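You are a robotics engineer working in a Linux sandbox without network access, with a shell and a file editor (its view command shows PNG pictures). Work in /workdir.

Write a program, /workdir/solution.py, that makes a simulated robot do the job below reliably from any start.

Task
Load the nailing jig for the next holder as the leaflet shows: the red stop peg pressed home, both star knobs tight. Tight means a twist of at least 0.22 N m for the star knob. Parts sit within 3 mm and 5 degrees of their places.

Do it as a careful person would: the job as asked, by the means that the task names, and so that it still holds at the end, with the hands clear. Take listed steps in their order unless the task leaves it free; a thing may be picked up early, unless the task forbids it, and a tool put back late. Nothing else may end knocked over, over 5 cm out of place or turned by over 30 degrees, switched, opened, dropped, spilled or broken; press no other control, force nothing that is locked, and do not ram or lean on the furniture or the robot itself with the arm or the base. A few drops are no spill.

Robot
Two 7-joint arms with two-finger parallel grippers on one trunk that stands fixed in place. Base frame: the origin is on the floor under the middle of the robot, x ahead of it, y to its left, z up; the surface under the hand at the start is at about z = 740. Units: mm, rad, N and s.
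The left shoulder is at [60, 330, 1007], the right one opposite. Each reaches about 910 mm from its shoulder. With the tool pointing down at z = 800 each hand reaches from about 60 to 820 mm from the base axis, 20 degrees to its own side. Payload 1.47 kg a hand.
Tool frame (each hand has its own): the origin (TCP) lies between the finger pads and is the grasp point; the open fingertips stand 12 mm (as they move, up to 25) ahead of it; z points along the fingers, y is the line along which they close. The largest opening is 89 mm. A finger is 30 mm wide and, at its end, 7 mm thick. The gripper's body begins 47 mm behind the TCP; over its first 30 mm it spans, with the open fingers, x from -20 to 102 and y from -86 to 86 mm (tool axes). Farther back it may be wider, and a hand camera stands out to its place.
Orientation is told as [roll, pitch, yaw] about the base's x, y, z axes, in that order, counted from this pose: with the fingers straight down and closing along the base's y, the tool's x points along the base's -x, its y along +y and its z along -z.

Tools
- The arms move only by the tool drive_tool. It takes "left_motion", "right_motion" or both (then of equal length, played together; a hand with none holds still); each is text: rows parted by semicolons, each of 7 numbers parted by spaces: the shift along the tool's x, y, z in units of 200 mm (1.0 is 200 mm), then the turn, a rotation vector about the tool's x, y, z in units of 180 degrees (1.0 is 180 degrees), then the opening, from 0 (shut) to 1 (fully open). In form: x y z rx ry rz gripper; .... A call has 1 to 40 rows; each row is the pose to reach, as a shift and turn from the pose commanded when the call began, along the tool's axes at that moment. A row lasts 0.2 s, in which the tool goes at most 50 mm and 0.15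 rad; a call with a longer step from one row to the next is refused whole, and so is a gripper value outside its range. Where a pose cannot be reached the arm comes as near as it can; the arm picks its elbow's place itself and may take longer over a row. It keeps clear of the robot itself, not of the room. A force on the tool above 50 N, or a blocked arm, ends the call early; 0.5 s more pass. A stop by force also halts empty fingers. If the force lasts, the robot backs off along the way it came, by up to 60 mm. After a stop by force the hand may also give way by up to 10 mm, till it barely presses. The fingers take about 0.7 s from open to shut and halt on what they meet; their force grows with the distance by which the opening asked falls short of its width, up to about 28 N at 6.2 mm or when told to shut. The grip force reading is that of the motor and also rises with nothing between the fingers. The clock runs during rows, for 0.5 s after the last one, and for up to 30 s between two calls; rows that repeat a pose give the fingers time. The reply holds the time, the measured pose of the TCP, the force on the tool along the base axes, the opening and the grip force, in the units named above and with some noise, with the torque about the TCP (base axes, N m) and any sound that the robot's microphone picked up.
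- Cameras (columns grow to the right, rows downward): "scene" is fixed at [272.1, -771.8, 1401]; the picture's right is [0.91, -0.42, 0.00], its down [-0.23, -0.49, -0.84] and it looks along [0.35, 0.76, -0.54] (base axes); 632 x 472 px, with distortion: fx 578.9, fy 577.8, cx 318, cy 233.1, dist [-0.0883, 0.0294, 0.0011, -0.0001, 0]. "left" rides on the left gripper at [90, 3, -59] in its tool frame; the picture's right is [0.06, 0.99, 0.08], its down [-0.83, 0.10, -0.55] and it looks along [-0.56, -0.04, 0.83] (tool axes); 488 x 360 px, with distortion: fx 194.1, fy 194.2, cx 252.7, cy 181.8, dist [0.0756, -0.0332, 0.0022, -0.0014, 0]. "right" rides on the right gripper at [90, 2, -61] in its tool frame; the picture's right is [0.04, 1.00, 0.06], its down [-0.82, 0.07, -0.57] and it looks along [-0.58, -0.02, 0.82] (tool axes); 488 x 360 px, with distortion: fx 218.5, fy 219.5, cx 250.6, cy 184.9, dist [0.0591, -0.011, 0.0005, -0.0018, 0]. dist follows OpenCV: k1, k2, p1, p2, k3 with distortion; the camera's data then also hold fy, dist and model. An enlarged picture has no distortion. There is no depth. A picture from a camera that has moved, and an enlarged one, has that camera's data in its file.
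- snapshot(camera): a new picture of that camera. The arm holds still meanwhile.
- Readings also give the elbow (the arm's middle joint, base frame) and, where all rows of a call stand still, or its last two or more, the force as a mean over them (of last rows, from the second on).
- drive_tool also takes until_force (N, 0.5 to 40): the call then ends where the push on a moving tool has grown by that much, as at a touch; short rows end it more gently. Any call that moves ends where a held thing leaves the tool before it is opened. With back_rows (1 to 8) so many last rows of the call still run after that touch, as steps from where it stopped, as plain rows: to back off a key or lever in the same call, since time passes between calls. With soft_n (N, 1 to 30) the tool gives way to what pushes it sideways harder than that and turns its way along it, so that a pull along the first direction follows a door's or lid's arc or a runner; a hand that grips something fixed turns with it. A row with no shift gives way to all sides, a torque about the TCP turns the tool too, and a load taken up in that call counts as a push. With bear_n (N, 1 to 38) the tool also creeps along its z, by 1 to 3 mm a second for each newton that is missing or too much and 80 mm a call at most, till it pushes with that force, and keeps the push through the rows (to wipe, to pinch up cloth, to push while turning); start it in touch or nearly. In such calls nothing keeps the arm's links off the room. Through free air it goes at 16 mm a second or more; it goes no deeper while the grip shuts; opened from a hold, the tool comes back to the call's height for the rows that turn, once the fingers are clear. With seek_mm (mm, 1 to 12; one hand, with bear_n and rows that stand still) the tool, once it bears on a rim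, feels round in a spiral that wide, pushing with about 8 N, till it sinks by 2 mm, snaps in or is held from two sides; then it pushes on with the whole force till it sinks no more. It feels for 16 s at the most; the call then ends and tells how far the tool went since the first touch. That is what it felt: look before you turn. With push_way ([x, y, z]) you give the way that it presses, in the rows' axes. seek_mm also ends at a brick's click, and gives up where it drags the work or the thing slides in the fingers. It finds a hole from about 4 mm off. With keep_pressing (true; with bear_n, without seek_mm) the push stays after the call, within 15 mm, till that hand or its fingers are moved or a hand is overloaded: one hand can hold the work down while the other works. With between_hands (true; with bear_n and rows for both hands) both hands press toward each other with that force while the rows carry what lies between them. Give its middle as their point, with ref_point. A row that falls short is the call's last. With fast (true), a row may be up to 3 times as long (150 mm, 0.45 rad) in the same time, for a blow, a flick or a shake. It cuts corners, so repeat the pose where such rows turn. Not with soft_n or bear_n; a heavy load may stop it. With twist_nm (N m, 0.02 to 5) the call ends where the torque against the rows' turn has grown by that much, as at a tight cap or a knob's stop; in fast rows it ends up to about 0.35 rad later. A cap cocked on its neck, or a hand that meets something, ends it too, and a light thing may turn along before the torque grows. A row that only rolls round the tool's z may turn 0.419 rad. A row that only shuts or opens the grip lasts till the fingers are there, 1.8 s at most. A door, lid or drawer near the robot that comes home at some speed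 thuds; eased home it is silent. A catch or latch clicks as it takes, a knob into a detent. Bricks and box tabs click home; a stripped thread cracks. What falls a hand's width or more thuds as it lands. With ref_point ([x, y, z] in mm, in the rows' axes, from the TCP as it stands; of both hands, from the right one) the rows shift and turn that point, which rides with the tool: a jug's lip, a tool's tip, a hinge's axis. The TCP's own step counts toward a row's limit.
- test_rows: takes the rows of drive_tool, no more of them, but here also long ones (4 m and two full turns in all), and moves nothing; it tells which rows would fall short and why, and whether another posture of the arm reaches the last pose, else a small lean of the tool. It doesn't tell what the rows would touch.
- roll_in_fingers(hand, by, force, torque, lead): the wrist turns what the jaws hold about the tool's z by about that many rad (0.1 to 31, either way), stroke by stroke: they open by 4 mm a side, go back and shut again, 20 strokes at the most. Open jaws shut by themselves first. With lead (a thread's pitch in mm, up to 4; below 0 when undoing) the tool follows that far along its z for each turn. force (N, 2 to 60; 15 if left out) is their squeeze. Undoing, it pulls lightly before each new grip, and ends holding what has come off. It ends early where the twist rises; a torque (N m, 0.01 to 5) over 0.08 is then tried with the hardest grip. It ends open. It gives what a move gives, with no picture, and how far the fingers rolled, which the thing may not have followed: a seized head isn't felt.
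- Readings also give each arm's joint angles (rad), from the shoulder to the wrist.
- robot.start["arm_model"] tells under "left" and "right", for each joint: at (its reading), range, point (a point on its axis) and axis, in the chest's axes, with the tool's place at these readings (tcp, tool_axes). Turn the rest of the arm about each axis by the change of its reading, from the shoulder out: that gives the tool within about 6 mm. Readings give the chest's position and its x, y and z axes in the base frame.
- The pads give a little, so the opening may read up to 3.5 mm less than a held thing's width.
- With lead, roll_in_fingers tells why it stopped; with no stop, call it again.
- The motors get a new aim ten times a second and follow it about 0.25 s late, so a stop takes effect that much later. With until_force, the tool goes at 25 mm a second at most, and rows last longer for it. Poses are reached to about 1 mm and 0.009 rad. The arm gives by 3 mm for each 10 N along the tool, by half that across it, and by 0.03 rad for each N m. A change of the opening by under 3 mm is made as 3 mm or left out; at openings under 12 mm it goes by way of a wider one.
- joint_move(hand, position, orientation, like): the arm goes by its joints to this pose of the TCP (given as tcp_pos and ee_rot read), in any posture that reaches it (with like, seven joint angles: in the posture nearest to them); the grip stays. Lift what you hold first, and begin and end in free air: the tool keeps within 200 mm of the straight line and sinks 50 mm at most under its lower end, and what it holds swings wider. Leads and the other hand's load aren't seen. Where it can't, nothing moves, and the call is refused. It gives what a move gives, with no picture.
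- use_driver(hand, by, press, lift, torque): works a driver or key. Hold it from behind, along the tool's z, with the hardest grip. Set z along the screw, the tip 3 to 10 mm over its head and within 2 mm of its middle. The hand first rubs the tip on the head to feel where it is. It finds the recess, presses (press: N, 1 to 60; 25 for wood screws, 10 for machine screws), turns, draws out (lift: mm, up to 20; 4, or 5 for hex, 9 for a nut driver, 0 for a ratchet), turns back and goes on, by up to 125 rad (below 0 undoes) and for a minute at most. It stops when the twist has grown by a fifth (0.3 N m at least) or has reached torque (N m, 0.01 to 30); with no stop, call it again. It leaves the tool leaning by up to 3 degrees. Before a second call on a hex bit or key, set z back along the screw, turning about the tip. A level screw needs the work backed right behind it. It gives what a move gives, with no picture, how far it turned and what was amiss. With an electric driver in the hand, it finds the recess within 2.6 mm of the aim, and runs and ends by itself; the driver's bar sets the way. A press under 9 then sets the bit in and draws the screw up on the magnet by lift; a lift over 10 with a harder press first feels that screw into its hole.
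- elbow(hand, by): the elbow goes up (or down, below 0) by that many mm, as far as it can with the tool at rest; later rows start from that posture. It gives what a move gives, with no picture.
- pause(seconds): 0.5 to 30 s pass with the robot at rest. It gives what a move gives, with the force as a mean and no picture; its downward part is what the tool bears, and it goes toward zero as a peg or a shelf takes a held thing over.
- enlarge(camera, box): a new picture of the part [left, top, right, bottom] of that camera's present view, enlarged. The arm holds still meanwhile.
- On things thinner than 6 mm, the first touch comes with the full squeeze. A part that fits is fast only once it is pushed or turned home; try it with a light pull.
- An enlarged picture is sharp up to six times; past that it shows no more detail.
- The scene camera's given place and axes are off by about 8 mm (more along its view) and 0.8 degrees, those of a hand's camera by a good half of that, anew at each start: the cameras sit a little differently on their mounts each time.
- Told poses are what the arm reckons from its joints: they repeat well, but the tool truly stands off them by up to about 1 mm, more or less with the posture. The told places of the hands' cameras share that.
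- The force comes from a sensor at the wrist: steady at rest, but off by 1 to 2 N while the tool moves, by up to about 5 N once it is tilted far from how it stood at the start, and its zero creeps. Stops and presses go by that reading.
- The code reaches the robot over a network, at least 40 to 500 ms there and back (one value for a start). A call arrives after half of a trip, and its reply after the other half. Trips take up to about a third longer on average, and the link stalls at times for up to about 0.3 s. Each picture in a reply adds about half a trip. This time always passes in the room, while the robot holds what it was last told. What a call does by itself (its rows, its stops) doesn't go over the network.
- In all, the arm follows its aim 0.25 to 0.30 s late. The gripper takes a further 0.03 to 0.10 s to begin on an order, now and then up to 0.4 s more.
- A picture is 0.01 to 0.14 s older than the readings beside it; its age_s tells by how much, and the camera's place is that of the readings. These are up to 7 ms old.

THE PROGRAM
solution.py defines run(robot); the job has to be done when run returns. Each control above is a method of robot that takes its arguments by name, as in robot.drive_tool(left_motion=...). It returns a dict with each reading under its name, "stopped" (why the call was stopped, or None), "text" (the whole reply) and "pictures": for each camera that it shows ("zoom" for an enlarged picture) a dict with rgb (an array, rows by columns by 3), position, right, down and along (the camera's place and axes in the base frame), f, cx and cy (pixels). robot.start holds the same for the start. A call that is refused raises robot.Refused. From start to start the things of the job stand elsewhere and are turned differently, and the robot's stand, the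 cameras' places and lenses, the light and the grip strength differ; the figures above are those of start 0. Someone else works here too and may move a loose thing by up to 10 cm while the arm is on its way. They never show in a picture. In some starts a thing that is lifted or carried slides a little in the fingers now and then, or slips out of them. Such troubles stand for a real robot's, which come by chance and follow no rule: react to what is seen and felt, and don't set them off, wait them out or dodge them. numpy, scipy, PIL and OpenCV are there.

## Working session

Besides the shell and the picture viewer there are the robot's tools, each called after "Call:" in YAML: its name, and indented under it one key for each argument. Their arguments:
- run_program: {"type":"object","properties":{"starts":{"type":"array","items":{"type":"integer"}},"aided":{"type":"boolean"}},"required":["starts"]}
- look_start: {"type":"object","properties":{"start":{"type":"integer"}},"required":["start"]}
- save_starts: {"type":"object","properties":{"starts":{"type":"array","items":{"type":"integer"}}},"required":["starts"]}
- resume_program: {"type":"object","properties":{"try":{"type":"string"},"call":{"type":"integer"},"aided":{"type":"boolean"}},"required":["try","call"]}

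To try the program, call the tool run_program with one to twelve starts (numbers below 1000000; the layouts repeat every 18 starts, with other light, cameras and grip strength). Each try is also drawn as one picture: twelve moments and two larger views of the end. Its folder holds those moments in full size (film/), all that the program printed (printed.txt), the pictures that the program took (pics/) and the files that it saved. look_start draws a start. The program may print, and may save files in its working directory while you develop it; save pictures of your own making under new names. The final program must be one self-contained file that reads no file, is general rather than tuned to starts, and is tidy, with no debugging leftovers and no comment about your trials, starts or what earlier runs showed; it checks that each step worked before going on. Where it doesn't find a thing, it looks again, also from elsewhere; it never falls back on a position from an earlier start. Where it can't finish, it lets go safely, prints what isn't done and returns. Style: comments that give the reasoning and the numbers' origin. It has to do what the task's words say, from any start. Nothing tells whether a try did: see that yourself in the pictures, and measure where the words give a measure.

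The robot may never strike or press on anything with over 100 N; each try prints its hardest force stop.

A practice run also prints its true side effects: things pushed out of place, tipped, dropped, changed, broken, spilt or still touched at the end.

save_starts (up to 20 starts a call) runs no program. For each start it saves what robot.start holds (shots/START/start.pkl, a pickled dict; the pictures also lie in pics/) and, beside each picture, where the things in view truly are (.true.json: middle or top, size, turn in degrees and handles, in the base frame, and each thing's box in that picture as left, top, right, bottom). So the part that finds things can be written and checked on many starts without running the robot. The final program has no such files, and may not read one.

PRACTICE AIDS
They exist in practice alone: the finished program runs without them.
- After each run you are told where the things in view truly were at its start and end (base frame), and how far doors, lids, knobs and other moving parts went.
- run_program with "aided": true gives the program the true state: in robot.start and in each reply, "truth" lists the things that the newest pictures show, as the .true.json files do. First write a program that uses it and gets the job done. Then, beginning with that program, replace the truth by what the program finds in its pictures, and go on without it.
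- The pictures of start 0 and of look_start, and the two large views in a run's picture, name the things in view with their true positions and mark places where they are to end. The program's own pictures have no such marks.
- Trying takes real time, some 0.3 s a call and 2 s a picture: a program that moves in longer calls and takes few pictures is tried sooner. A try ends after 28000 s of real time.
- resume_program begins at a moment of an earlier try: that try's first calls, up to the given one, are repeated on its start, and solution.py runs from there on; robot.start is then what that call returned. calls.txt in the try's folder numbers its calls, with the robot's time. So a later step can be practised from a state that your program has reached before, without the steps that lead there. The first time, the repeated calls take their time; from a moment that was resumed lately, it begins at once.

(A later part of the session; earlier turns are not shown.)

```bash
cd /workdir/dev; cat src/p3_vision.py
```

```text
# --------------------------------------------------------------------------
# Seeing. Colours change from start to start, so things are known by their edges alone.
# --------------------------------------------------------------------------
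class Body:
    """A shape at a pose: in the base frame, or in the tool frame of the arm that carries it."""

    def __init__(self, shape, pose, scale=1.0, arm=None):
        self.shape, self.pose, self.scale, self.arm = shape, pose, scale, arm
        self.play = spread(2.5, 2)         # how far off the pose may be when it is next looked at
        self.kind = KINDS.get(shape)
        self.racked = False
        self.stray = False                 # it has fallen or was left lying askew

    def surface(self, spacing):
        return apply(self.pose, self.shape.surface(spacing) * self.scale)

    def matrix(self, view):
        """From the shape's own coordinates to those of the view's camera."""
        if self.arm is view.arm:
            T = inv(view.arm.mount @ view.arm.fix) @ self.pose
        else:
            T = inv(view.camera) @ (view.tools[self.arm] @ self.pose if self.arm else self.pose)
        return T @ np.diag([self.scale] * 3 + [1.0])


class Outlook:
    """What a hand's camera has before it, with the hands as they stand now."""

    def __init__(self, arm, arms):
        self.arm, self.told = arm, arm.tool @ arm.mount
        self.tools = {other: other.tool for other in arms}
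        self.slack = np.eye(4)             # how far the arm truly stood off its told pose
        self.play = spread(0.5, 0.08)      # and how far it may have
        self.f, self.centre = arm.lens["f"], np.array([arm.lens["cx"], arm.lens["cy"]])
        self.size = np.array(arm.lens["rgb"].shape[1::-1])
        self.fingers = Body(finger_shape(arm.opening), np.eye(4), arm=arm)
        self.screens = [Body(hand_shape(other.opening), np.eye(4), arm=other) for other in arms]
        self.screens += [Body(shape, np.eye(4), arm=other) for other in arms if other is not arm
                         for shape in (finger_shape(other.opening), other.camera)]

    @property
    def camera(self):
        return self.told @ self.slack @ self.arm.fix

    def project(self, q):
        return self.centre + self.f * q[..., :2] / np.maximum(q[..., 2:], 1.0)

    def visible(self, body, others, spacing):
        """The body's edge points that show: in its own frame, the camera's, and the picture's."""
        samples, T = body.shape.samples(spacing), body.matrix(self)
        q = apply(T, samples["point"])
        at = self.project(q)
        along = samples["along"] @ T[:3, :3].T
        along = along[:, :2] - q[:, :2] / np.maximum(q[:, 2:], 1.0) * along[:, 2:]
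        shown = np.flatnonzero(
            faces_us(samples, q @ T[:3, :3]) & (q[:, 2] > 20) & (np.linalg.norm(along, axis=1) > 0.25)
            & np.all((at > 4) & (at < self.size - 5), axis=1))
        cover = dict.fromkeys([body, self.fingers, *others, *self.screens])
        faces = np.concatenate([apply(b.matrix(self), b.shape.triangles()) for b in cover])
        shown = shown[~hidden(q[shown], faces)]
        return samples["point"][shown], q[shown], at[shown], unit(along[shown])


class View(Outlook):
    """An enlarged picture; those have no distortion."""

    def __init__(self, arm, arms, picture):
        super().__init__(arm, arms)
        self.told = camera_pose(picture)
        self.f, self.centre = picture["f"], np.array([picture["cx"], picture["cy"]])
        self.lens = np.array([[self.f, 0, self.centre[0]], [0, self.f, self.centre[1]], [0, 0, 1]])
        self.stand = (arm, *np.round(arm.aim[:3, 3]))    # views from one stand share its slack
        self.rgb = np.asarray(picture["rgb"])
        self.size = np.array(self.rgb.shape[1::-1])
        # The square root evens out contrast and grain between bright and dark parts.
        self.image = cv2.GaussianBlur(np.sqrt(255.0 * (self.rgb.astype(np.float32) + 4)), (0, 0), 0.8)
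        self.grain = float(np.median(np.linalg.norm(self.image[2:] - self.image[:-2], axis=2))) / 2

    def without(self, bodies):
        """The image with these bodies and the hands blanked out."""
        mask = np.zeros(self.image.shape[:2], np.uint8)
        for body in (*bodies, self.fingers, *self.screens):
            faces = apply(body.matrix(self), body.shape.triangles())
            for face in self.project(faces[faces[..., 2].min(1) > 10]):
                cv2.fillConvexPoly(mask, np.round(face).astype(np.int32), 1)
        return np.where(mask[..., None], np.float32(np.nan), self.image)

    def top_view(self, image, corner, cell, size):
        """The image as it lies on the x-y plane of the corner's frame, in cells of (x, y) mm."""
        warp = self.lens @ (inv(self.camera) @ corner)[:3, [0, 1, 3]] * (*cell, 1)
        return cv2.warpPerspective(image, warp, size, borderValue=[np.nan] * 3,
                                   flags=cv2.INTER_LINEAR | cv2.WARP_INVERSE_MAP)

    def edges_near(self, at, along, reach):
        """Colour steps across each edge point, within reach px: their offsets and strengths 0..1."""
        normal = np.c_[-along[:, 1], along[:, 0]]
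        offsets = np.arange(-reach - 2.0, reach + 2.5)
        profile = 0.0
        for aside in (-2, 0, 2):
            grid = ((at + aside * along)[:, None] + offsets[:, None] * normal[:, None]).astype(np.float32)
            profile += cv2.remap(self.image, grid, None, cv2.INTER_CUBIC, borderMode=cv2.BORDER_REPLICATE)
        slope = np.linalg.norm(profile[:, 2:] - profile[:, :-2], axis=2) / 6
        before, peak, after = slope[:, :-2], slope[:, 1:-1], slope[:, 2:]
        strength = np.clip((peak - 1.2 * self.grain) / (4 * self.grain + 4), 0, 1)
        strength *= (peak > before) & (peak >= after)
        place = offsets[2:-2] + 0.5 * (before - after) / np.minimum(before - 2 * peak + after, -1e-6)
        return normal, place, strength


def faces_us(samples, rays):
    """An edge shows if one of its faces does; on a rounded surface, if just one does."""
    front = np.einsum("nkj,nj->nk", samples["normals"], rays) < 0
    return np.where(samples["smooth"], front[:, 0] != front[:, 1], front.any(1))


def hidden(points, faces):
    """Which points (camera frame) lie more than 0.8 mm behind one of the triangles."""
    normal = np.cross(faces[:, 1] - faces[:, 0], faces[:, 2] - faces[:, 0])
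    faces = faces[(normal * faces[:, 0]).sum(1) < -1e-3]
    if not len(faces) or not len(points):
        return np.zeros(len(points), bool)
    solve = np.linalg.inv(faces.transpose(0, 2, 1)).astype(np.float32)
    a, b, c = (points.astype(np.float32) @ solve[:, i].T for i in range(3))
    behind = a + b + c > 1 + 0.8 / np.linalg.norm(points, axis=1, keepdims=True)
    return ((a >= 0) & (b >= 0) & (c >= 0) & behind).any(1)


def gliding(body, normal, mm, degrees):
    """The spread of a body that may slide on a plane and turn on it: on the table, between pads."""
    across = np.abs(normal @ body.pose[:3, :3]) > 0.7
    return spread(np.where(across, 0.7, mm), np.where(across, degrees, 0.6))


def fit(views, free, others=(), reaches=(3, 2, 1.2, 0.8), calibrate=False, spacing=1.5):
    """Move the free bodies {body: spread} until their edges lie on those of the pictures.

    Others only hide them. Reaches tell, round by round, how many mm away an edge is looked for.
    The first view's told pose counts as true. With calibrate, the first body's scale and the
    cameras' places on the hands are fitted too, helped by the fingers, whose place is known.
    """
    bodies, arms = list(free), list(dict.fromkeys(view.arm for view in views))
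    stands = {}
    for view in views:
        stands.setdefault(view.stand, []).append(view)
    stands = list(stands.values())
    # The camera's mount is told to 5 mm (more along its view) and 0.5 degrees.
    prior = np.concatenate([free[body] for body in bodies]
                           + [stand[0].play * (1.0 if k else 1e-4) for k, stand in enumerate(stands)]
                           + [part * (1.0 if calibrate else 1e-5)
                              for part in [spread([5, 5, 10], 0.5)] * len(arms) + [np.array([0.05])]])
    mounts = 6 * (len(bodies) + len(stands))
    total = np.zeros(len(prior))
    for reach in reaches:
        rows, places, strengths = [], [], []
        for k, stand in enumerate(stands):
            for view in stand:
                for i, body in enumerate(bodies + [view.fingers] * calibrate):
                    own, q, at, along = view.visible(body, [*bodies, *others], spacing)
                    if len(q) < 4:
                        continue
                    mm = np.median(q[:, 2]) / view.f
                    normal, place, strength = view.edges_near(at, along, int(max(3, reach / mm + 1)))
                    # How far an edge moves across itself, in mm, when its point moves.
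                    pull = np.c_[normal, -(normal * q[:, :2]).sum(1) / q[:, 2]] * view.f * mm / q[:, 2:]
                    by_camera = -np.c_[pull, np.cross(q, pull)]
                    J = np.zeros((len(q), len(prior)))
                    J[:, mounts + 6 * arms.index(view.arm):][:, :6] = by_camera
                    if body.arm is not view.arm:
                        J[:, 6 * (len(bodies) + k):][:, :6] = by_camera
                    if i < len(bodies):
                        pull = pull @ body.matrix(view)[:3, :3]
                        J[:, 6 * i:][:, :6] = np.c_[pull / body.scale, np.cross(own, pull)]
                        J[:, -1] = (pull * own).sum(1) * (i == 0)
                    best = np.argsort(-strength * np.exp(-0.5 * (place * mm / reach) ** 2), axis=1)[:, :3]
                    rows.append(J)
                    places.append(np.take_along_axis(place, best, 1) * mm)
                    strengths.append(np.take_along_axis(strength, best, 1))
        if not rows:
            return
        J, places, strengths = (np.concatenate(v) for v in (rows, places, strengths))
        step, every = np.zeros(len(prior)), np.arange(len(J))
        for width in np.geomspace(reach / 2, reach / 5, 6):
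            # Each point takes its likeliest edge; far ones count less as the width shrinks.
            misses = places - (J @ step)[:, None]
            weights = strengths / (1 + (misses / width) ** 2) ** 2
            pick = weights.argmax(1)
            weight = weights[every, pick] * spacing / (15 * width ** 2)   # 15 mm of edge err alike
            step += np.linalg.solve((J.T * weight) @ J + np.diag(prior ** -2.0),
                                    J.T @ (weight * misses[every, pick]) - (total + step) / prior ** 2)
        total += step
        for i, body in enumerate(bodies):
            body.pose = body.pose @ step_of(step[6 * i:])
        for k, stand in enumerate(stands):
            for view in stand:
                view.slack = view.slack @ step_of(step[6 * (len(bodies) + k):])
        if calibrate:
            bodies[0].scale *= 1 + step[-1]
            for k, arm in enumerate(arms):
                arm.fix = arm.fix @ step_of(step[mounts + 6 * k:])


def support(views, body, others=(), crosswise=False):
    """How well the pictures bear a body out, 0..1: the edge strength found on its edges, less
    what is found beside them, as on any grained surface. With crosswise, only edges count that
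    run across most of the others. A short piece of edge proves little, so some mm more count as
    not found."""
    spacing = 1.5
    found, count = 0.0, (60 if crosswise else 20) / spacing
    for view in views:
        _, q, at, along = view.visible(body, others, spacing)
        if len(q):
            near = np.maximum(0.35 * view.f / q[:, 2:], 0.8)
            _, place, strength = view.edges_near(at, along, int(4 * near.max() + 1))
            strength = np.minimum(2 * strength, 1.0)     # a faint edge in the right place counts in full
            on = (strength * (np.abs(place) < near)).max(1)
            beside = (strength * (np.abs(np.abs(place) - 3.5 * near) < near / 2)).max(1)
            counts = ~(crosswise & (np.abs(along @ np.linalg.eigh(along.T @ along)[1][:, 1]) > 0.9))
            found, count = found + counts @ (on - 0.5 * beside), count + counts.sum()
    return found / count


def edge_field(image):
    """Per pixel a complex number: twice the direction of the colour step, its strength 0..1."""
    gx, gy = (np.nan_to_num(cv2.Sobel(image, -1, *d) / 8) for d in ((1, 0), (0, 1)))
    double = ((gx * gx - gy * gy).sum(2) + 2j * (gx * gy).sum(2)).astype(np.complex64)
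    size = np.sqrt(np.abs(double))
    return double / (size * (size + 3.0) + 1e-6)


def agreement(field, heading):
    """Strength times cos^8 of the angle to an edge of this heading (rad), less its mean."""
    size = np.abs(field) + 1e-6
    cosine = (field * np.exp(-2j * np.asarray(heading)).astype(np.complex64)).real / size
    return size * ((0.5 - 0.5 * cosine) ** 4 - 0.27)


def grid(ranges, cell):
    """All shifts along x, y, z within +- ranges, about cell mm apart."""
    axes = [np.linspace(-r, r, 2 * int(round(r / c)) + 1) for r, c in zip(ranges, np.ones(3) * cell)]
    poses = np.tile(np.eye(4), (np.prod([len(a) for a in axes]), 1, 1))
    poses[:, :3, 3] = np.stack(np.meshgrid(*axes), -1).reshape(-1, 3)
    return poses


def scan(views, body, moves, others=(), cell=1.5, count=3):
    """The best few of many poses body.pose @ move, by the edges that they meet."""
    scores = np.zeros(len(moves))
    for view in views:
        own, q, _, along = view.visible(body, others, 2.0)
        if len(q) < 4:
            continue
        thin = slice(None, None, len(q) // 150 + 1)
        shrink = min(1.0, np.median(q[:, 2]) / view.f / (0.7 * cell))
        field = edge_field(cv2.resize(view.image, None, fx=shrink, fy=shrink, interpolation=cv2.INTER_AREA))
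        T = body.matrix(view) @ np.diag([1 / body.scale] * 3 + [1.0]) @ moves
        q = (own[thin] * body.scale) @ T[:, :3, :3].transpose(0, 2, 1) + T[:, None, :3, 3]
        at = np.floor((view.project(q) + 0.5) * shrink).astype(int)
        inside = np.all((at >= 0) & (at < field.shape[::-1]), axis=2)
        met = field[at[..., 1] * inside, at[..., 0] * inside] * inside
        scores += agreement(met, np.arctan2(along[thin, 1], along[thin, 0])).sum(1) * thin.step
    corners = body.shape.corners() @ moves[:, :3, :3].transpose(0, 2, 1) + moves[:, None, :3, 3]
    found = []
    for _ in range(count):
        best = scores.argmax()
        found.append(body.pose @ moves[best])
        scores[np.abs(corners - corners[best]).max((1, 2)) < 1.7 * cell] = -np.inf
    return found


def choose(views, body, poses, uncertain, others=(), reaches=(3, 2, 1.2, 0.8)):
    """Fit the body from each of these poses and keep the one borne out best; gives its support.
    The first is the likeliest: another has to be clearly better."""
    results = []
    for pose, move in product(poses, [np.eye(4)] + body.shape.rivals):
        body.pose = pose @ scaled(move, body.scale)
        for view in views:
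            view.slack = np.eye(4)
        fit(views, {body: uncertain}, others, reaches)
        results.append((support(views, body, others), body.pose, [view.slack for view in views]))
    best, body.pose, slacks = max(results, key=lambda result: result[0] + 0.03 * (result is results[0]))
    for view, slack in zip(views, slacks):
        view.slack = slack
    return best


def search(view, body, yaws, low, high, count, known=()):
    """The best count places for a body that lies as it does, anywhere between two corners (x, y).

    The edges that it shows from above are slid over top views of the picture, one top view for
    each height, and score where they meet edges of the same direction.
    """
    cell, bins = 2.0, 12
    rest = body.pose @ np.diag([body.scale] * 3 + [1.0])
    rest[:2, 3] = 0.0
    samples = body.shape.samples(2.0)
    points, along = apply(rest, samples["point"]), unit(samples["along"] @ rest[:3, :3].T)
    eye = np.array([0.0, 0.0, rest[2, 3] + 400.0])
    shown = np.flatnonzero(faces_us(samples, (points - eye) @ rest[:3, :3]) & (np.abs(along[:, 2]) < 0.3))
    shown = shown[~hidden(points[shown] - eye, apply(rest, body.shape.triangles()) - eye)]
    shown = shown[::len(shown) // 200 + 1]
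    points, along = points[shown], along[shown]
    rim = int(np.linalg.norm(points[:, :2], axis=1).max() / cell) + 2
    nx, ny = ((np.asarray(high) - low) / cell).astype(int) + 1
    spots = np.array([points[:, :2] @ turn(EZ, yaw)[:2, :2].T for yaw in yaws]) / cell
    spots = np.round(spots).astype(int) + rim
    headings = np.degrees(np.arctan2(along[:, 1], along[:, 0])) + np.asarray(yaws)[:, None]
    headings = np.round(headings * bins / 180).astype(int) % bins
    heights = np.round(points[:, 2] / 3)
    image = view.without(known)
    # Short edges count as much as long ones, or any long straight line would score well.
    lengthwise = np.abs(along[:, 0]) > np.abs(along[:, 1])
    weights = np.where(lengthwise, 0.5 / max(lengthwise.sum(), 1), 0.5 / max((~lengthwise).sum(), 1))
    scores = np.zeros((len(yaws), ny, nx), np.float32)
    for height in np.unique(heights):
        layer = np.flatnonzero(heights == height)
        corner = shift(*np.asarray(low) - rim * cell, points[layer, 2].mean())
        field = edge_field(view.top_view(image, corner, (cell, cell), (nx + 2 * rim, ny + 2 * rim)))
        answers = [agreement(field, np.pi * k / bins) for k in range(bins)]
        for score, spot, heading in zip(scores, spots[:, layer], headings[:, layer]):
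            for (x, y), k, weight in zip(spot, heading, weights[layer]):
                cv2.scaleAdd(answers[k][y:y + ny, x:x + nx], weight, score, score)
    found = []
    for _ in range(count):
        k, y, x = np.unravel_index(scores.argmax(), scores.shape)
        pose = turn(EZ, yaws[k]) @ body.pose
        pose[:2, 3] = np.asarray(low) + cell * np.array([x, y])
        found.append((scores[k, y, x], pose))
        alike = np.abs(wrap(np.asarray(yaws) - yaws[k])) < 40
        scores[alike, max(y - 5, 0):y + 6, max(x - 5, 0):x + 6] = -np.inf
    return found


def relief(views, heights):
    """Points in space on the first view's edges. The other views, taken from beside it, are laid
    over it by way of one level plane after another: at a point's own height they all agree."""
    def window(image):
        return cv2.GaussianBlur(cv2.transform(image * image, np.ones((1, 3))), (9, 9), 1.8)[rows, columns]
    first, eye = views[0], views[0].camera[:3, 3]
    rays = first.camera[:3, :3] @ np.linalg.inv(first.lens)
    rows, columns = np.nonzero(cv2.Canny(cv2.convertScaleAbs(first.image), 8 * first.grain + 4,
                                         12 * first.grain + 10, L2gradient=True))
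    own, *details = [view.without([]) - cv2.GaussianBlur(view.image, (0, 0), 3) for view in views]
    misfit = np.zeros((len(heights), len(rows)))
    for (layer, height), (view, detail) in product(zip(misfit, heights), zip(views[1:], details)):
        plane = np.outer(eye - view.camera[:3, 3], EZ) + (height - eye[2]) * np.eye(3)
        laid = cv2.warpPerspective(detail, view.lens @ view.camera[:3, :3].T @ plane @ rays, own.shape[1::-1],
                                   flags=cv2.INTER_LINEAR | cv2.WARP_INVERSE_MAP, borderValue=[np.nan] * 3)
        # 0 for equal patches, 1 for unrelated ones; capped, as one view may have the point hidden.
        layer += np.fmin(window(own - laid) / (window(own) + window(laid)), 0.5) / len(details)
    least, height = misfit.min(0), heights[misfit.argmin(0)]
    rival = np.where(np.abs(heights[:, None] - height) > 8, misfit, 1.0).min(0)
    rays = np.c_[columns, rows, np.ones(len(rows))] @ rays.T
    points = eye + rays * ((height - eye[2]) / rays[:, 2])[:, None]
    return points[(least < 0.2) & (rival > least + 0.08)]


def clumps(points, radius, count):
    """The fullest few balls of this radius; points with hardly a neighbour are noise."""
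    def crowd(radius):
        return cKDTree(points).query_ball_point(points, radius, return_length=True)
    points = points[crowd(5) > 5]
    for _ in range(count):
        if len(points) < 25:
            return
        inside = np.linalg.norm(points - points[crowd(0.7 * radius).argmax()], axis=1) < 1.6 * radius
        if inside.sum() >= 25:
            yield points[inside]
        points = points[~inside]


def matches(points, body, floor, count):
    """The best few poses above the floor that lay the body's surface through these points: from
    many turns of it, each point is drawn again and again to the nearest spot of the surface."""
    surface = body.shape.surface(1.5) * body.scale
    tree, points = cKDTree(surface), points[::len(points) // 120 + 1]
    turns = Rotation.random(200, 0).as_matrix()
    origins = points.mean(0) - turns @ surface.mean(0)
    # The points were seen from above: they tell where its top is, not its middle.
    origins[:, 2] = np.percentile(points[:, 2], 97) - (turns[:, 2] @ surface[::11].T).max(1)
    for width in np.geomspace(15, 1.5, 50):
        distances, nearest = tree.query((points - origins[:, None]) @ turns, eps=0.2)
        weights = 1 / (1 + (distances / width) ** 2) ** 2
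        shares = (weights / weights.sum(1, keepdims=True))[..., None]
        seen, own = (shares * points).sum(1), (shares * surface[nearest]).sum(1)
        U, _, V = np.linalg.svd((shares * (points - seen[:, None])).transpose(0, 2, 1) @ surface[nearest])
        U[..., 2] *= np.linalg.det(U @ V)[:, None]
        turns = U @ V
        origins = seen - np.einsum("nij,nj->ni", turns, own)
    found = []
    for k in np.argsort(-weights.sum(1)):
        pose = frame(*turns[k].T, origins[k])
        spots = apply(pose, surface[::23])
        if (len(found) < count and spots[:, 2].min() > floor - 5
                and all(tree.query(apply(inv(other), spots))[0].max() > 4 for other in found)):
            found.append(pose)
    return found
```

```bash
cd /workdir/dev; cat src/p4_arm.py src/p5_plan.py
```

```text
# --------------------------------------------------------------------------
# The arms
# --------------------------------------------------------------------------
DOWN = np.diag([-1.0, 1.0, -1.0, 1.0])     # the tool at roll = pitch = yaw = 0
WIDEST = 88.8                              # what the opening reads when fully open
WRIST = 120.0                              # the forearm bulges 110 mm beside the wrist's first joint
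OVER_ALL = 135.0                           # the studs, the tallest things, end 115 mm over the table


class Trouble(Exception):
    """A step did not work out; the job then looks at how things are and tries again."""


def pointing_down(x, y, z, yaw):
    return shift(x, y, z) @ turn(EZ, yaw) @ DOWN


def camera_pose(picture):
    axes = Rotation.from_matrix(np.c_[picture["right"], picture["down"], picture["along"]])
    return frame(*axes.as_matrix().T, picture["position"])


class Arm:
    """One arm, its gripper and its camera; readings is shared and always the newest."""

    def __init__(self, robot, readings, side):
        self.robot, self.readings, self.side = robot, readings, side
        self.sign = 1 if side == "left" else -1
        self.model = readings["arm_model"][side]
        self.chest = frame(*np.array(readings["chest axes"]), readings["chest position"])
        self.shoulder = apply(self.chest, self.model["point"][0])
        self.asked = WIDEST
        self.load = self.grip = None       # the body in the fingers, and how it was taken
        self.fix = np.eye(4)               # the true camera in the frame of the told one
        self.wall = shift(0, 450) @ turn(EX, 90)       # z points into the room; measured with the jig
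        self.lens = self.call("snapshot", camera=side)["pictures"][side]
        self.mount = inv(self.tool) @ camera_pose(self.lens)
        self.camera = camera_shape(*self.mount[:3, 3])
        self.aim = self.tool               # the pose last commanded, as far as it is known

    def call(self, name, **arguments):
        reply = getattr(self.robot, name)(**arguments)
        self.readings.update(reply)
        if self.load and name != "pause" and (self.opening < 3 or "left the tool" in reply["text"]):
            raise Trouble("it has slipped out of the fingers")
        return reply

    def read(self, name):
        return np.array(self.readings[self.side + "_" + name], float)

    @property
    def tool(self):
        rotation = Rotation.from_euler("xyz", self.read("ee_rot")).as_matrix()
        return frame(*rotation.T, self.read("tcp_pos")) @ DOWN

    @property
    def opening(self):
        return float(self.read("opening"))

    def true_grip(self):
        """The grip as the load now sits in it, rather than as it was meant."""
        return self.grip._replace(tool=inv(self.load.pose))

    def outline(self, opening):
        """Points on the fingers, and on the rest of the hand, in the tool frame."""
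        opening = round(2 * opening) / 2
        return (finger_shape(opening).surface(2.5),
                np.r_[hand_shape(opening).surface(6.0), self.camera.surface(6.0)])

    def bulk(self):
        """Points on the hand as it is now, and on its load."""
        return np.concatenate(self.outline(self.opening) + ((self.load.surface(4.0),) if self.load else ()))

    def chain(self, joints):
        """The tool's pose and a point and the direction of each joint's axis."""
        T, points, axes = self.chest, [], []
        for q, at, point, axis in zip(joints, *(self.model[k] for k in ("at", "point", "axis"))):
            point, axis = np.array(point), unit(np.array(axis))
            points.append(apply(T, point))
            axes.append(T[:3, :3] @ axis)
            T = T @ shift(*point) @ turn(axis, np.degrees(q - at)) @ shift(*-point)
        return T @ frame(*self.model["tool_axes"], self.model["tcp"]), np.array(points), np.array(axes)

    def posture(self, goal):
        """The plain posture at this pose, or None: joint 3 at zero, so that the elbow stays over
        the line from shoulder to wrist. Left to itself the elbow drifts out toward the wall."""
        hub = apply(goal, [0.0, 0.0, -250.0]) - self.shoulder
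        if np.linalg.norm(hub) > 800:
            return None
        bearing = np.arctan2(hub[1], hub[0])
        # Start from the tool pointing down, and lean it over to the goal in a few steps.
        lean = np.cross(-EZ, goal[:3, 2])
        lean = unit(lean) * np.radians(angle(-EZ, goal[:3, 2]))
        upright = step_of(np.r_[0, 0, 0, -lean]) @ goal
        roll = wrap(self.sign * (yaw_of(upright @ DOWN) - np.degrees(bearing)) - 180.0)
        joints = np.array([-self.sign * bearing, 0.3, 0.0, 1.5, 0.0, 1.3, np.radians(roll)])
        for share in np.minimum(np.arange(40) / 12.0, 1.0):
            aim = step_of(np.r_[0, 0, 0, lean * share]) @ upright
            aim[:3, 3] = self.shoulder + hub + 250.0 * aim[:3, 2]
            tool, points, axes = self.chain(joints)
            error = np.r_[(aim - tool)[:3, 3] / 300.0, six_of(aim @ inv(tool))[3:]]
            if share == 1.0 and np.linalg.norm(error) < 1e-3:
                joints[6] = np.radians(wrap(np.degrees(joints[6])))
                low, high = np.array(self.model["range"]).T
                clear = apply(inv(self.wall), points[4])[2] > WRIST
                return joints if clear and np.all((joints > low + 0.1) & (joints < high - 0.1)) else None
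            J = np.r_[np.cross(axes, tool[:3, 3] - points).T / 300.0, axes.T]
            J[:, 2] = 0.0
            step = J.T @ np.linalg.solve(J @ J.T + 1e-4 * np.eye(6), error)
            joints += step * min(1.0, 0.3 / np.abs(step).max())
        return None

    def drawn_in(self, tool, most):
        """The pose, drawn toward the shoulder by up to most mm if it is out of reach; or None."""
        inward = unit((self.shoulder - tool[:3, 3]) * (1, 1, 0))
        poses = (shift(*inward * distance) @ tool for distance in range(0, most + 1, 4))
        return next((pose for pose in poses if self.posture(pose) is not None), None)

    def drive(self, poses, **stops):
        """Rows count from the commanded pose, which is not told. It is reckoned along, and drawn
        a little toward the measured pose, which strays from it by some 0.5 mm at each move."""
        back, grip = inv(self.aim), np.clip(self.asked / WIDEST, 0.0, 1.0)
        steps = [six_of(back @ pose) / np.repeat([200.0, np.pi], 3) for pose in poses]
        rows = ";".join(" ".join("%.5f" % v for v in (*step, grip)) for step in steps)
        reply = self.call("drive_tool", **{self.side + "_motion": rows}, **stops)
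        lost = reply["stopped"] or differ(poses[-1], self.tool, 2.5, 1.5)
        self.aim = self.tool if lost else poses[-1] @ step_of(0.25 * six_of(inv(poses[-1]) @ self.tool))
        return reply

    def go(self, goal, speed=30.0, **stops):
        """Go straight, at most speed mm a row, gently at both ends; False if the arm was stopped."""
        six = six_of(inv(self.aim) @ goal)
        # The sine profile's longest step is pi / 2 of the mean; a row may turn by 0.15 rad.
        count = np.pi / 2 * max(np.linalg.norm(six[:3]) / speed, np.linalg.norm(six[3:]) / 0.12)
        count = int(np.clip(np.ceil(count), 1, 40))
        shares = 0.5 - 0.5 * np.cos(np.arange(1, count + 1) * np.pi / count)
        return not self.drive([self.aim @ step_of(six * share) for share in shares], **stops)["stopped"]

    def feel(self, goal, force, speed=1.5):
        """Creep straight on; True at a touch. The arm stops 0.25 s late, which at 1.5 mm a row
        is 2 mm or 6 N more."""
        six = six_of(inv(self.aim) @ goal)
        count = int(np.clip(np.ceil(np.linalg.norm(six[:3]) / speed), 1, 40))
        path = [self.aim @ step_of(six * k / count) for k in range(1, count + 1)]
        return bool(self.drive(path, until_force=force)["stopped"])

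    def swing(self, goal, splits=3):
        """Go by the joints, through free air, into the plain posture at the goal."""
        joints = self.posture(goal)
        if joints is None:
            raise Trouble("a pose is out of the %s arm's reach" % self.side)
        angles = Rotation.from_matrix((goal @ DOWN)[:3, :3]).as_euler("xyz")
        try:
            reply = self.call("joint_move", hand=self.side, position=goal[:3, 3].tolist(),
                              orientation=angles.tolist(), like=joints.tolist())
        except self.robot.Refused as refusal:
            if not splits:
                raise Trouble("the %s arm was refused: %s" % (self.side, refusal))
            # A long way may be refused where its halves are not.
            self.swing(self.chain((self.read("joint angles") + joints) / 2)[0], splits - 1)
            return self.swing(goal, splits - 1)
        self.aim = self.tool if reply["stopped"] else goal
        if reply["stopped"]:
            raise Trouble("the %s arm was stopped: %s" % (self.side, reply["stopped"]))

    def rest_force(self):
        """The force as a mean over rows that stand still."""
        self.drive([self.aim] * 3)
        return self.read("ft_force")

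    def open_to(self, opening):
        self.asked = min(opening, WIDEST)
        self.drive([self.aim] * 2)

    def boxes(self, points, margin, count):
        """Up to count boxes of the picture that show these points and margin mm around them."""
        lens, size = self.lens, np.array(self.lens["rgb"].shape[1::-1])
        q = apply(inv(self.tool @ self.mount @ self.fix), points).reshape(-1, 3)
        depth = np.maximum(q[:, 2:], 20.0)
        at, rim = np.array([lens["cx"], lens["cy"]]) + lens["f"] * q[:, :2] / depth, lens["f"] * margin / depth
        low, high = np.clip(at - rim, 0, size), np.clip(at + rim, 0, size)

        def share(group):
            return (high[group].max(0) - low[group].min(0)) / size
        groups = [np.arange(len(at))]
        # Halve the largest box again and again; a picture is sharp up to six times.
        while len(groups) < count and share(groups[-1]).max() > 0.2:
            group = groups.pop()
            along = at[group, share(group).argmax()]
            first = along <= (along.min() + along.max()) / 2
            groups = sorted(groups + [g for g in (group[first], group[~first]) if len(g)],
                            key=lambda g: share(g).max())
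            if first.all():
                break
        for group in groups:
            half = size / 2 * np.clip(share(group).max(), 1 / 6, 1.0)
            middle = np.clip((low[group].min(0) + high[group].max(0)) / 2, half, size - half)
            yield [int(round(v)) for v in (*(middle - half), *(middle + half))]


# --------------------------------------------------------------------------
# The leaflet, and ways to bring a part to its seat
# --------------------------------------------------------------------------
def side_seat(side):
    return side_frame(side) @ shift(-0.4, side * 4.2, 45.42) @ turn(EY, -SIDE_TAPER) @ UPRIGHT


# Seats are in the jig's frame. From hover mm above its seat, clear of what guides it, a part goes
# down by touch, until the force; it is in if it stops at most short mm above the seat.
Part = namedtuple("Part", "name kind seat hover force short")
GUIDE_LEVEL = SIDE_TOP + SLAT_THICK + 1.2  # the slats' edges are not quite level
PARTS = [
    Part("core", "core", np.eye(4), 42, 10, 2.5),
    Part("far side slat", "side", side_seat(1), 38, 5, 2.5),
    Part("near side slat", "side", side_seat(-1), 38, 5, 2.5),
    Part("face slat", "face", shift(0, 0, SIDE_TOP + SLAT_THICK / 2 + 0.4), 20, 5, 2.5),
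    Part("stop peg", "peg", shift(*PEG_HOLE, 0), 17, 8, 9.0),
    Part("nail guide", "guide", shift(0, 0, GUIDE_LEVEL), 18, 6, 2.5),
    Part("left knob", "knob", shift(-STUD_X, 0, GUIDE_LEVEL + GUIDE_THICK), 13, 4, 9.5),
    Part("right knob", "knob", shift(STUD_X, 0, GUIDE_LEVEL + GUIDE_THICK), 13, 4, 9.5),
]

# The turns that leave a part looking the same.
TURNS = {
    "core": [np.eye(4)], "guide": [np.eye(4)],
    "side": [np.eye(4), turn(EX, 180)], "face": [np.eye(4), turn(EX, 180)],
    "knob": [turn(EZ, yaw) for yaw in range(0, 360, 60)],
    "peg": [turn(EZ, yaw) for yaw in range(0, 360, 30)],
}

STEEPEST = 62.0                            # a hand tilted further would lie on the table
Grip = namedtuple("Grip", "cost tool width")       # the tool's pose in the part's frame
Way = namedtuple("Way", "arm grip pose opening")   # the part's pose, and the opening to come and go
Stroke = namedtuple("Stroke", "arm start track dragging")      # of shut fingers that shift a part


def back(tool, distance):
    return tool @ shift(0, 0, -distance)


def pinches(kind, s):
    """Where the fingertips may stand on a part of scale s: (cost, place, width).

    The place's z points to the hand, and the fingers close along its y. Deep pinches near the
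    middle cost least; the dear ones serve a part that has fallen over.
    """
    below, flank = turn(EX, 180), turn(EX, -90)

    def across(half, taper, x):
        """A tapered part meets the pads at their edge, 14.6 mm from their middle."""
        return 2 * (half * s - np.tan(np.radians(taper)) * (x - 14.6))

    if kind in ("core", "guide"):
        base, length, width = (CORE_BODY, 80.8, CORE_HANDLE) if kind == "core" else (GUIDE_THICK, 48, GUIDE_HANDLE)
        for up in (3.5, 6, 8.5, 11):
            yield 3 + up / 5, shift(0, 0, base * s + up) @ turn(EZ, 90), length * s
            for x in (0, -18, 18) if kind == "core" else (0,):
                yield up / 5 + abs(x) / 12, shift(x, 0, base * s + up), width * s
    if kind == "core":
        for x in (-42, 0, 42):
            yield 4, below @ shift(x, 0, -20), across(33.43, TAPER, x)
            for side in (-1, 1):
                ledge = shift(x, side * (33.43 * s - 13), CORE_BODY * s / 2) @ turn(EX, -side * 90)
                yield 4, turn(EZ, -side * TAPER) @ ledge, CORE_BODY * s
    if kind == "guide":
        for x in (25, 45):
            yield 4 + x / 25, below @ shift(x, 0, -9), across(41.5, TAPER, x)
    if kind in ("side", "face"):
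        half, taper = (SIDE_HALF, SIDE_TAPER) if kind == "side" else (FACE_HALF, TAPER)
        for x in (0, -22, 22, -48, 48):
            for depth in (22, 17, 12):
                place = turn(EZ, -taper) @ shift(x, half * s - depth, 0) @ flank
                yield abs(x) / 25 + (22 - depth) / 8, place, SLAT_THICK * s
        for x in (0, 10, 14, 18, 22, -45, 45, 62, 70):
            width = across(half, taper, x)
            for cost, beyond in ((0, 2), (1, -1.5), (3, -3)):
                place = shift(x, 0, -SLAT_THICK * s / 2 - beyond)
                yield cost + (x / 28) ** 2 + max(0, width - 81) / 1.5, place, width
    if kind == "peg":
        yield 0, shift(0, 0, (PEG_TOP - 24) * s), PEG_HEAD * s
        yield 4, shift(0, 0, 22 * s) @ turn(EY, 90) @ shift(0, 0, -8), 18.1 * s
    if kind == "knob":
        for yaw, width in ((0, 35.5), (-10, 37), (10, 37), (-20, 37.8), (20, 37.8), (30, 38)):
            for x, up in ((0, 4), (-5, 4), (5, 4), (0, 9.5)):
                yield abs(yaw) / 6 + abs(x) / 4 + (up - 4) / 4, turn(EZ, yaw) @ shift(x, 0, up), width * s
        yield 4, below @ shift(0, 0, 1.7 - HUB_HIGH * s), HUB_WIDE * s


@lru_cache(maxsize=None)
def grips_on(kind, scale):
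    """Each pinch with the camera to either side and the wrist leaning in the pads' plane: that
    gains reach, and lets two hands hold one part. A knob is to be turned, so it is held straight."""
    leans = (0,) if kind == "knob" else (0, -10, 10, -20, 20, -30, 30, 45, 60)
    return [Grip(cost, back(alike @ place @ turn(EZ, side) @ DOWN @ turn(EY, lean), tip_ahead(width)), width)
            for cost, place, width in pinches(kind, scale) if width < WIDEST - 4
            for alike in TURNS[kind] for side in (0, 180) for lean in leans]


def tilt_of(tool):
    return angle(tool[:3, 2], -EZ)


def strain(arm, tool):
    """What speaks against a pose: a tilted tool, a stretched arm, and a wrist far from the roll
    that has the camera on the robot's side and most of a turn to the right left."""
    x, y, _ = back(tool, 250)[:3, 3] - arm.shoulder
    roll = wrap(yaw_of(tool @ DOWN) - np.degrees(np.arctan2(y, x)) + 45)
    tilt = tilt_of(tool) / 22
    return tilt + tilt ** 2 + max(0.0, np.hypot(x, y) - 600) / 70 + abs(roll) / 180


def on_table(jig, points):
    """The table's front edge runs 245 mm before the jig's middle."""
    return apply(inv(jig.pose), points)[..., 1].min() > -220


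def lane(body, ahead):
    """The points of the body's surface in a strip through its middle."""
    points = body.surface(1.5)
    return points[np.abs(np.cross(points - points.mean(0), ahead)[:, 2]) < 3]


class Obstacles:
    """Points, and planes as poses whose z points into the free side."""

    def __init__(self, points, planes=()):
        self.tree, self.planes = cKDTree(points, balanced_tree=False), planes

    def miss(self, points, gap):
        if any(((points - plane[:3, 3]) @ plane[:3, 2]).min() < gap - 0.5 for plane in self.planes):
            return False
        near = points[np.all((points > self.tree.mins - gap) & (points < self.tree.maxes + gap), axis=1)]
        return not len(near) or self.tree.query(near, distance_upper_bound=gap)[0].min() >= gap

    def let_by(self, arm, tool, opening, gaps=(1.5, 5.0)):
        """The fingers' shape is known well, that of the rest of the hand only roughly."""
        return all(self.miss(apply(tool, points), gap) for points, gap in zip(arm.outline(opening), gaps))


class Ways:
    """How the hands can take a part and bring it to its seat, among the things that stand about."""

    def __init__(self, arms, part, jig, room, table, whim):
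        self.arms, self.jig, self.room, self.table = arms, jig, room, table
        self.own = Obstacles(SHAPES[part.kind].surface(1.0) * jig.scale)
        turns = TURNS[part.kind][:1 if part.kind == "side" else None]       # those keep their top edge up
        self.seats = [jig.pose @ scaled(part.seat, jig.scale) @ alike for alike in turns]
        lowest = apply(part.seat, SHAPES[part.kind].corners())[:, 2].min()
        self.rise = max(part.hover, (STUD_TOP - lowest) * jig.scale + 6)     # clear of the studs
        # Whim shuffles grips of about equal cost, so that a new try may go another way.
        self.grips = [grip._replace(cost=grip.cost + whim()) for grip in grips_on(part.kind, jig.scale)]
        self.best_grips = {}

    def access(self, arm, grip, pose):
        """The way to hold the part at this pose, if the open hand can get there along its fingers
        and the shut one can go straight up."""
        tool = pose @ grip.tool
        if (tilt_of(tool) > STEEPEST
                or not all(self.room.let_by(arm, raised(tool, h), grip.width) for h in (0, 15, 30, 50, 80))
                or arm.posture(raised(tool, 42)) is None):
            return None
        opening = self.opening(arm, grip, lambda tool, opening: self.room.let_by(arm, pose @ tool, opening))
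        if opening and all(arm.posture(p) is not None for p in (back(tool, 40), tool)):
            return Way(arm, grip, pose, opening)
        return None

    def opening(self, arm, grip, lets_by):
        """The widest opening that passes. Shutting fingers also move ahead, into the part."""
        def passes(tool, opening):
            return lets_by(tool, opening) and (holds_it or self.own.let_by(arm, tool, opening))
        holds_it = arm.load and grip is arm.grip
        if passes(grip.tool, min(grip.width + 6, WIDEST)):
            for opening in np.minimum(grip.width + np.array([24, 16, 10]), WIDEST):
                if all(passes(back(grip.tool, distance), opening) for distance in (0, 12, 25, 45)):
                    return opening
        return None

    def seat_cost(self, arm, grip):
        return min((strain(arm, seat @ grip.tool) for seat in self.seats
                    if tilt_of(seat @ grip.tool) < STEEPEST), default=np.inf)

    def placing(self, arm, grip):
        seats = sorted(self.seats, key=lambda seat: strain(arm, seat @ grip.tool))
        for way in filter(None, (self.access(arm, grip, seat) for seat in seats)):
            if arm.drawn_in(raised(way.pose @ grip.tool, self.rise), 12) is not None:
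                return way
        return None

    def last_grips(self, arm):
        """The best few grips with which this arm can seat the part, and what they cost."""
        if arm not in self.best_grips:
            costs = [(grip.cost + self.seat_cost(arm, grip), grip) for grip in self.grips]
            costs = sorted((option for option in costs if option[0] < np.inf), key=FIRST)
            self.best_grips[arm] = list(islice((option for option in costs if self.placing(arm, option[1])), 60))
        return self.best_grips[arm]

    def passing(self, giver, held, limit=np.inf):
        """The cheapest way, below the limit, in which the other hand can take the part over in
        the air and then seat it: (cost, way)."""
        taker = self.arms[giver is self.arms[0]]
        hand = Obstacles(apply(held.tool, np.concatenate(giver.outline(held.width))))
        # Two arms disagree by up to 3 mm, and the part may slide: a narrow gap costs extra.
        options = [(cost + extra + (angle(held.tool[:3, 2], grip.tool[:3, 2]) / 70) ** 2, gap, grip)
                   for cost, grip in self.last_grips(taker) for extra, gap in ((0, 16.0), (5, 4.0))]
        for cost, gap, grip in sorted(options, key=FIRST):
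            opening = cost < limit and self.opening(
                taker, grip, lambda tool, opening: hand.let_by(taker, tool, opening, (gap, gap + 6)))
            pose = self.meeting(giver, held, taker, grip) if opening else None
            if pose is not None:
                return cost, Way(taker, grip, pose, opening)
        return np.inf, None

    def meeting(self, giver, held, taker, grip):
        """A pose of the part between the arms at which each hand comes from its own side."""
        options = []
        for tilt, bearing, roll in product(range(0, 90, 11), (0, -30, 30), range(0, 360, 15)):
            giving = turn(EZ, bearing) @ turn(EX, -giver.sign * tilt) @ pointing_down(0, 0, 0, roll)
            taking = giving @ inv(held.tool) @ grip.tool
            if taking[2, 2] < 0.05 and taking[1, 2] * taker.sign < 0.05:
                cost = tilt ** 2 + tilt_of(taking) ** 2 + (40 * taking[0, 2]) ** 2 + bearing ** 2
                options.append((cost, giving @ inv(held.tool)))
        points = np.r_[self.own.tree.data, apply(held.tool, np.concatenate(giver.outline(held.width))),
                       apply(grip.tool, np.concatenate(taker.outline(WIDEST)))]
        for _, pose in sorted(options, key=FIRST)[:25]:
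            pose[:3, 3] = 540.0, 0.0, 0.0
            pose = raised(pose, self.table + OVER_ALL - apply(pose, points)[:, 2].min())
            if all(arm.posture(back(pose @ tool, d)) is not None
                   for arm, tool in ((giver, held.tool), (taker, grip.tool)) for d in (0, 110)):
                return pose
        return None

    def first_grips(self, pose):
        return sorted(((grip.cost + strain(arm, pose @ grip.tool), arm, grip) for arm in self.arms
                       for grip in self.grips if tilt_of(pose @ grip.tool) < STEEPEST), key=FIRST)

    def straight(self, pose):
        """The cheapest way to take the part with a grip that can also seat it: (cost, way)."""
        options = [(cost + self.seat_cost(arm, grip), arm, grip) for cost, arm, grip in self.first_grips(pose)]
        for cost, arm, grip in sorted(options, key=FIRST):
            way = cost < np.inf and self.access(arm, grip, pose)
            if way and self.placing(arm, grip):
                return cost, way
        return np.inf, None

    def roundabout(self, pose):
        """The same by way of the other hand. Failing that, any way to take the part, so that it
        can be put down where it is easier to get at."""
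        least, best = np.inf, None
        ways = ((cost, self.access(arm, grip, pose)) for cost, arm, grip in self.first_grips(pose))
        for cost, way in islice((option for option in ways if option[1]), 60):
            total = cost + self.passing(way.arm, way.grip, least - cost)[0]
            if best is None or total < least:
                least, best = total, way
        return least, best

    def freed(self, body, move):
        """Whether a hand could take the part after this move: as it stands now, or toppled flat
        on what is then under its middle. A peg that lies stays so."""
        things, pose = self.room.tree.data, shift(*move) @ body.pose
        flat = pose if body.kind == "peg" else levelled(pose, EZ - unit(move) / 2)
        points = apply(flat @ inv(body.pose), body.surface(3.0))
        under = things[np.linalg.norm((things - points.mean(0) - 8 * unit(move))[:, :2], axis=1) < 2, 2]
        sink = points[:, 2].min() - under.max(initial=self.table)
        poses = [pose, raised(flat, -sink)][:1 + self.room.miss(points + (3 - sink) * EZ, 2)]
        return any(self.access(arm, grip, pose) for pose in poses for _, arm, grip in self.first_grips(pose)[:150])

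    def has_room(self, body, move):
        """Whether the part could lie there, not much further off; it may brush along things."""
        points = body.surface(3.0) + move
        return (move[0] < 90 and (move[0] > 0 or on_table(self.jig, points.mean(0)))
                and self.room.miss(0.85 * points + 0.15 * points.mean(0) + 3 * EZ, 0.7))

    def tracks(self, body):
        """The ways along which the part has room to slide, in steps of 15 mm, the shortest first."""
        axes = 15 * turn(EZ, yaw_of(body.pose))[:3, :2]
        steps = sorted(product((-1, 0, 1), repeat=2), key=np.linalg.norm)
        tracks, tried = [[(0, 0)]], {(0, 0)}
        for track in tracks:
            for cell in map(tuple, np.add(track[-1], steps)):
                if cell not in tried and self.has_room(body, axes @ cell):
                    tracks.append(track + [cell])
                    yield tracks[-1] @ axes.T
                tried.add(cell)

    def stroke(self, hands, track, dragging):
        """The easiest of these hands (arm, pose) that can follow the track with shut fingers."""
        for arm, start in sorted(hands, key=lambda hand: strain(*hand) + hand[1][2, 3] * (not dragging)):
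            path = [shift(*move + height * EZ) @ start for height in (60, 30, 0) for move in track]
            if (all(self.room.let_by(arm, pose, 0) for pose in path)
                    and all(arm.posture(pose) is not None for pose in path)):
                return Stroke(arm, start, track, dragging)
        return None

    def push(self, body, ahead, distance):
        """With the fingertips some 4 mm behind the part, and 8 mm to spare."""
        points, hands = lane(body, ahead), []
        rear = points[points @ ahead < (points @ ahead).min() + 7]
        for arm, depth, yaw in product(self.arms, (5.5, 3), yaw_of(body.pose) + np.arange(0, 360, 30)):
            tool = back(pointing_down(*rear.mean(0)[:2], rear[:, 2].max() - depth, yaw), tip_ahead(0))
            starts = (shift(*-ahead * distance) @ tool for distance in range(12, 40, 2))
            hands += islice(((arm, start) for start in starts
                             if self.own.let_by(arm, inv(body.pose) @ start, 0, (2.5, 5))), 1)
        return self.stroke(hands, np.linspace(0, (distance + 12) * ahead, 5), False)

    def drag(self, body, track):
        """With the fingertips on top of the part; a hand that leans reaches further."""
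        along, hands = turn(EZ, yaw_of(body.pose))[:3, 0], []
        points = lane(body, along)
        for station in np.percentile(points @ along, (50, 20, 80)):
            patch = points[np.abs(points @ along - station) < 4]
            spot = np.r_[patch.mean(0)[:2], patch[:, 2].max()]
            hands += [(arm, back(shift(*spot) @ turn(unit(np.cross(spot - arm.shoulder, EZ)), lean)
                                 @ pointing_down(0, 0, 0, yaw), tip_ahead(0)))
                      for arm, lean, yaw in product(self.arms, (0, 12, 24, 36), range(0, 360, 15))]
        return self.stroke(hands, track, True)

    def shoving(self, body):
        """The shortest stroke that frees a part which is hemmed in or out of reach. One that lies
        flat is best dragged, as it then keeps its turn and can go round corners; others are pushed."""
        sides = [turn(EZ, yaw_of(body.pose) + bearing)[:3, 0] for bearing in (90, 270, 0, 180)]
        pushes = (self.push(body, ahead, distance) for distance in (15, 30, 45, 62) for ahead in sides
                  if all(self.has_room(body, step * ahead) for step in np.linspace(distance, 5, 5))
                  and self.freed(body, distance * ahead))
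        drags = (self.drag(body, track) for track in islice(self.tracks(body), 120) if self.freed(body, track[-1]))
        strokes = chain(pushes, drags) if differ(body.pose, levelled(body.pose), 1, 6) else chain(drags, pushes)
        return next(filter(None, strokes), None)
```

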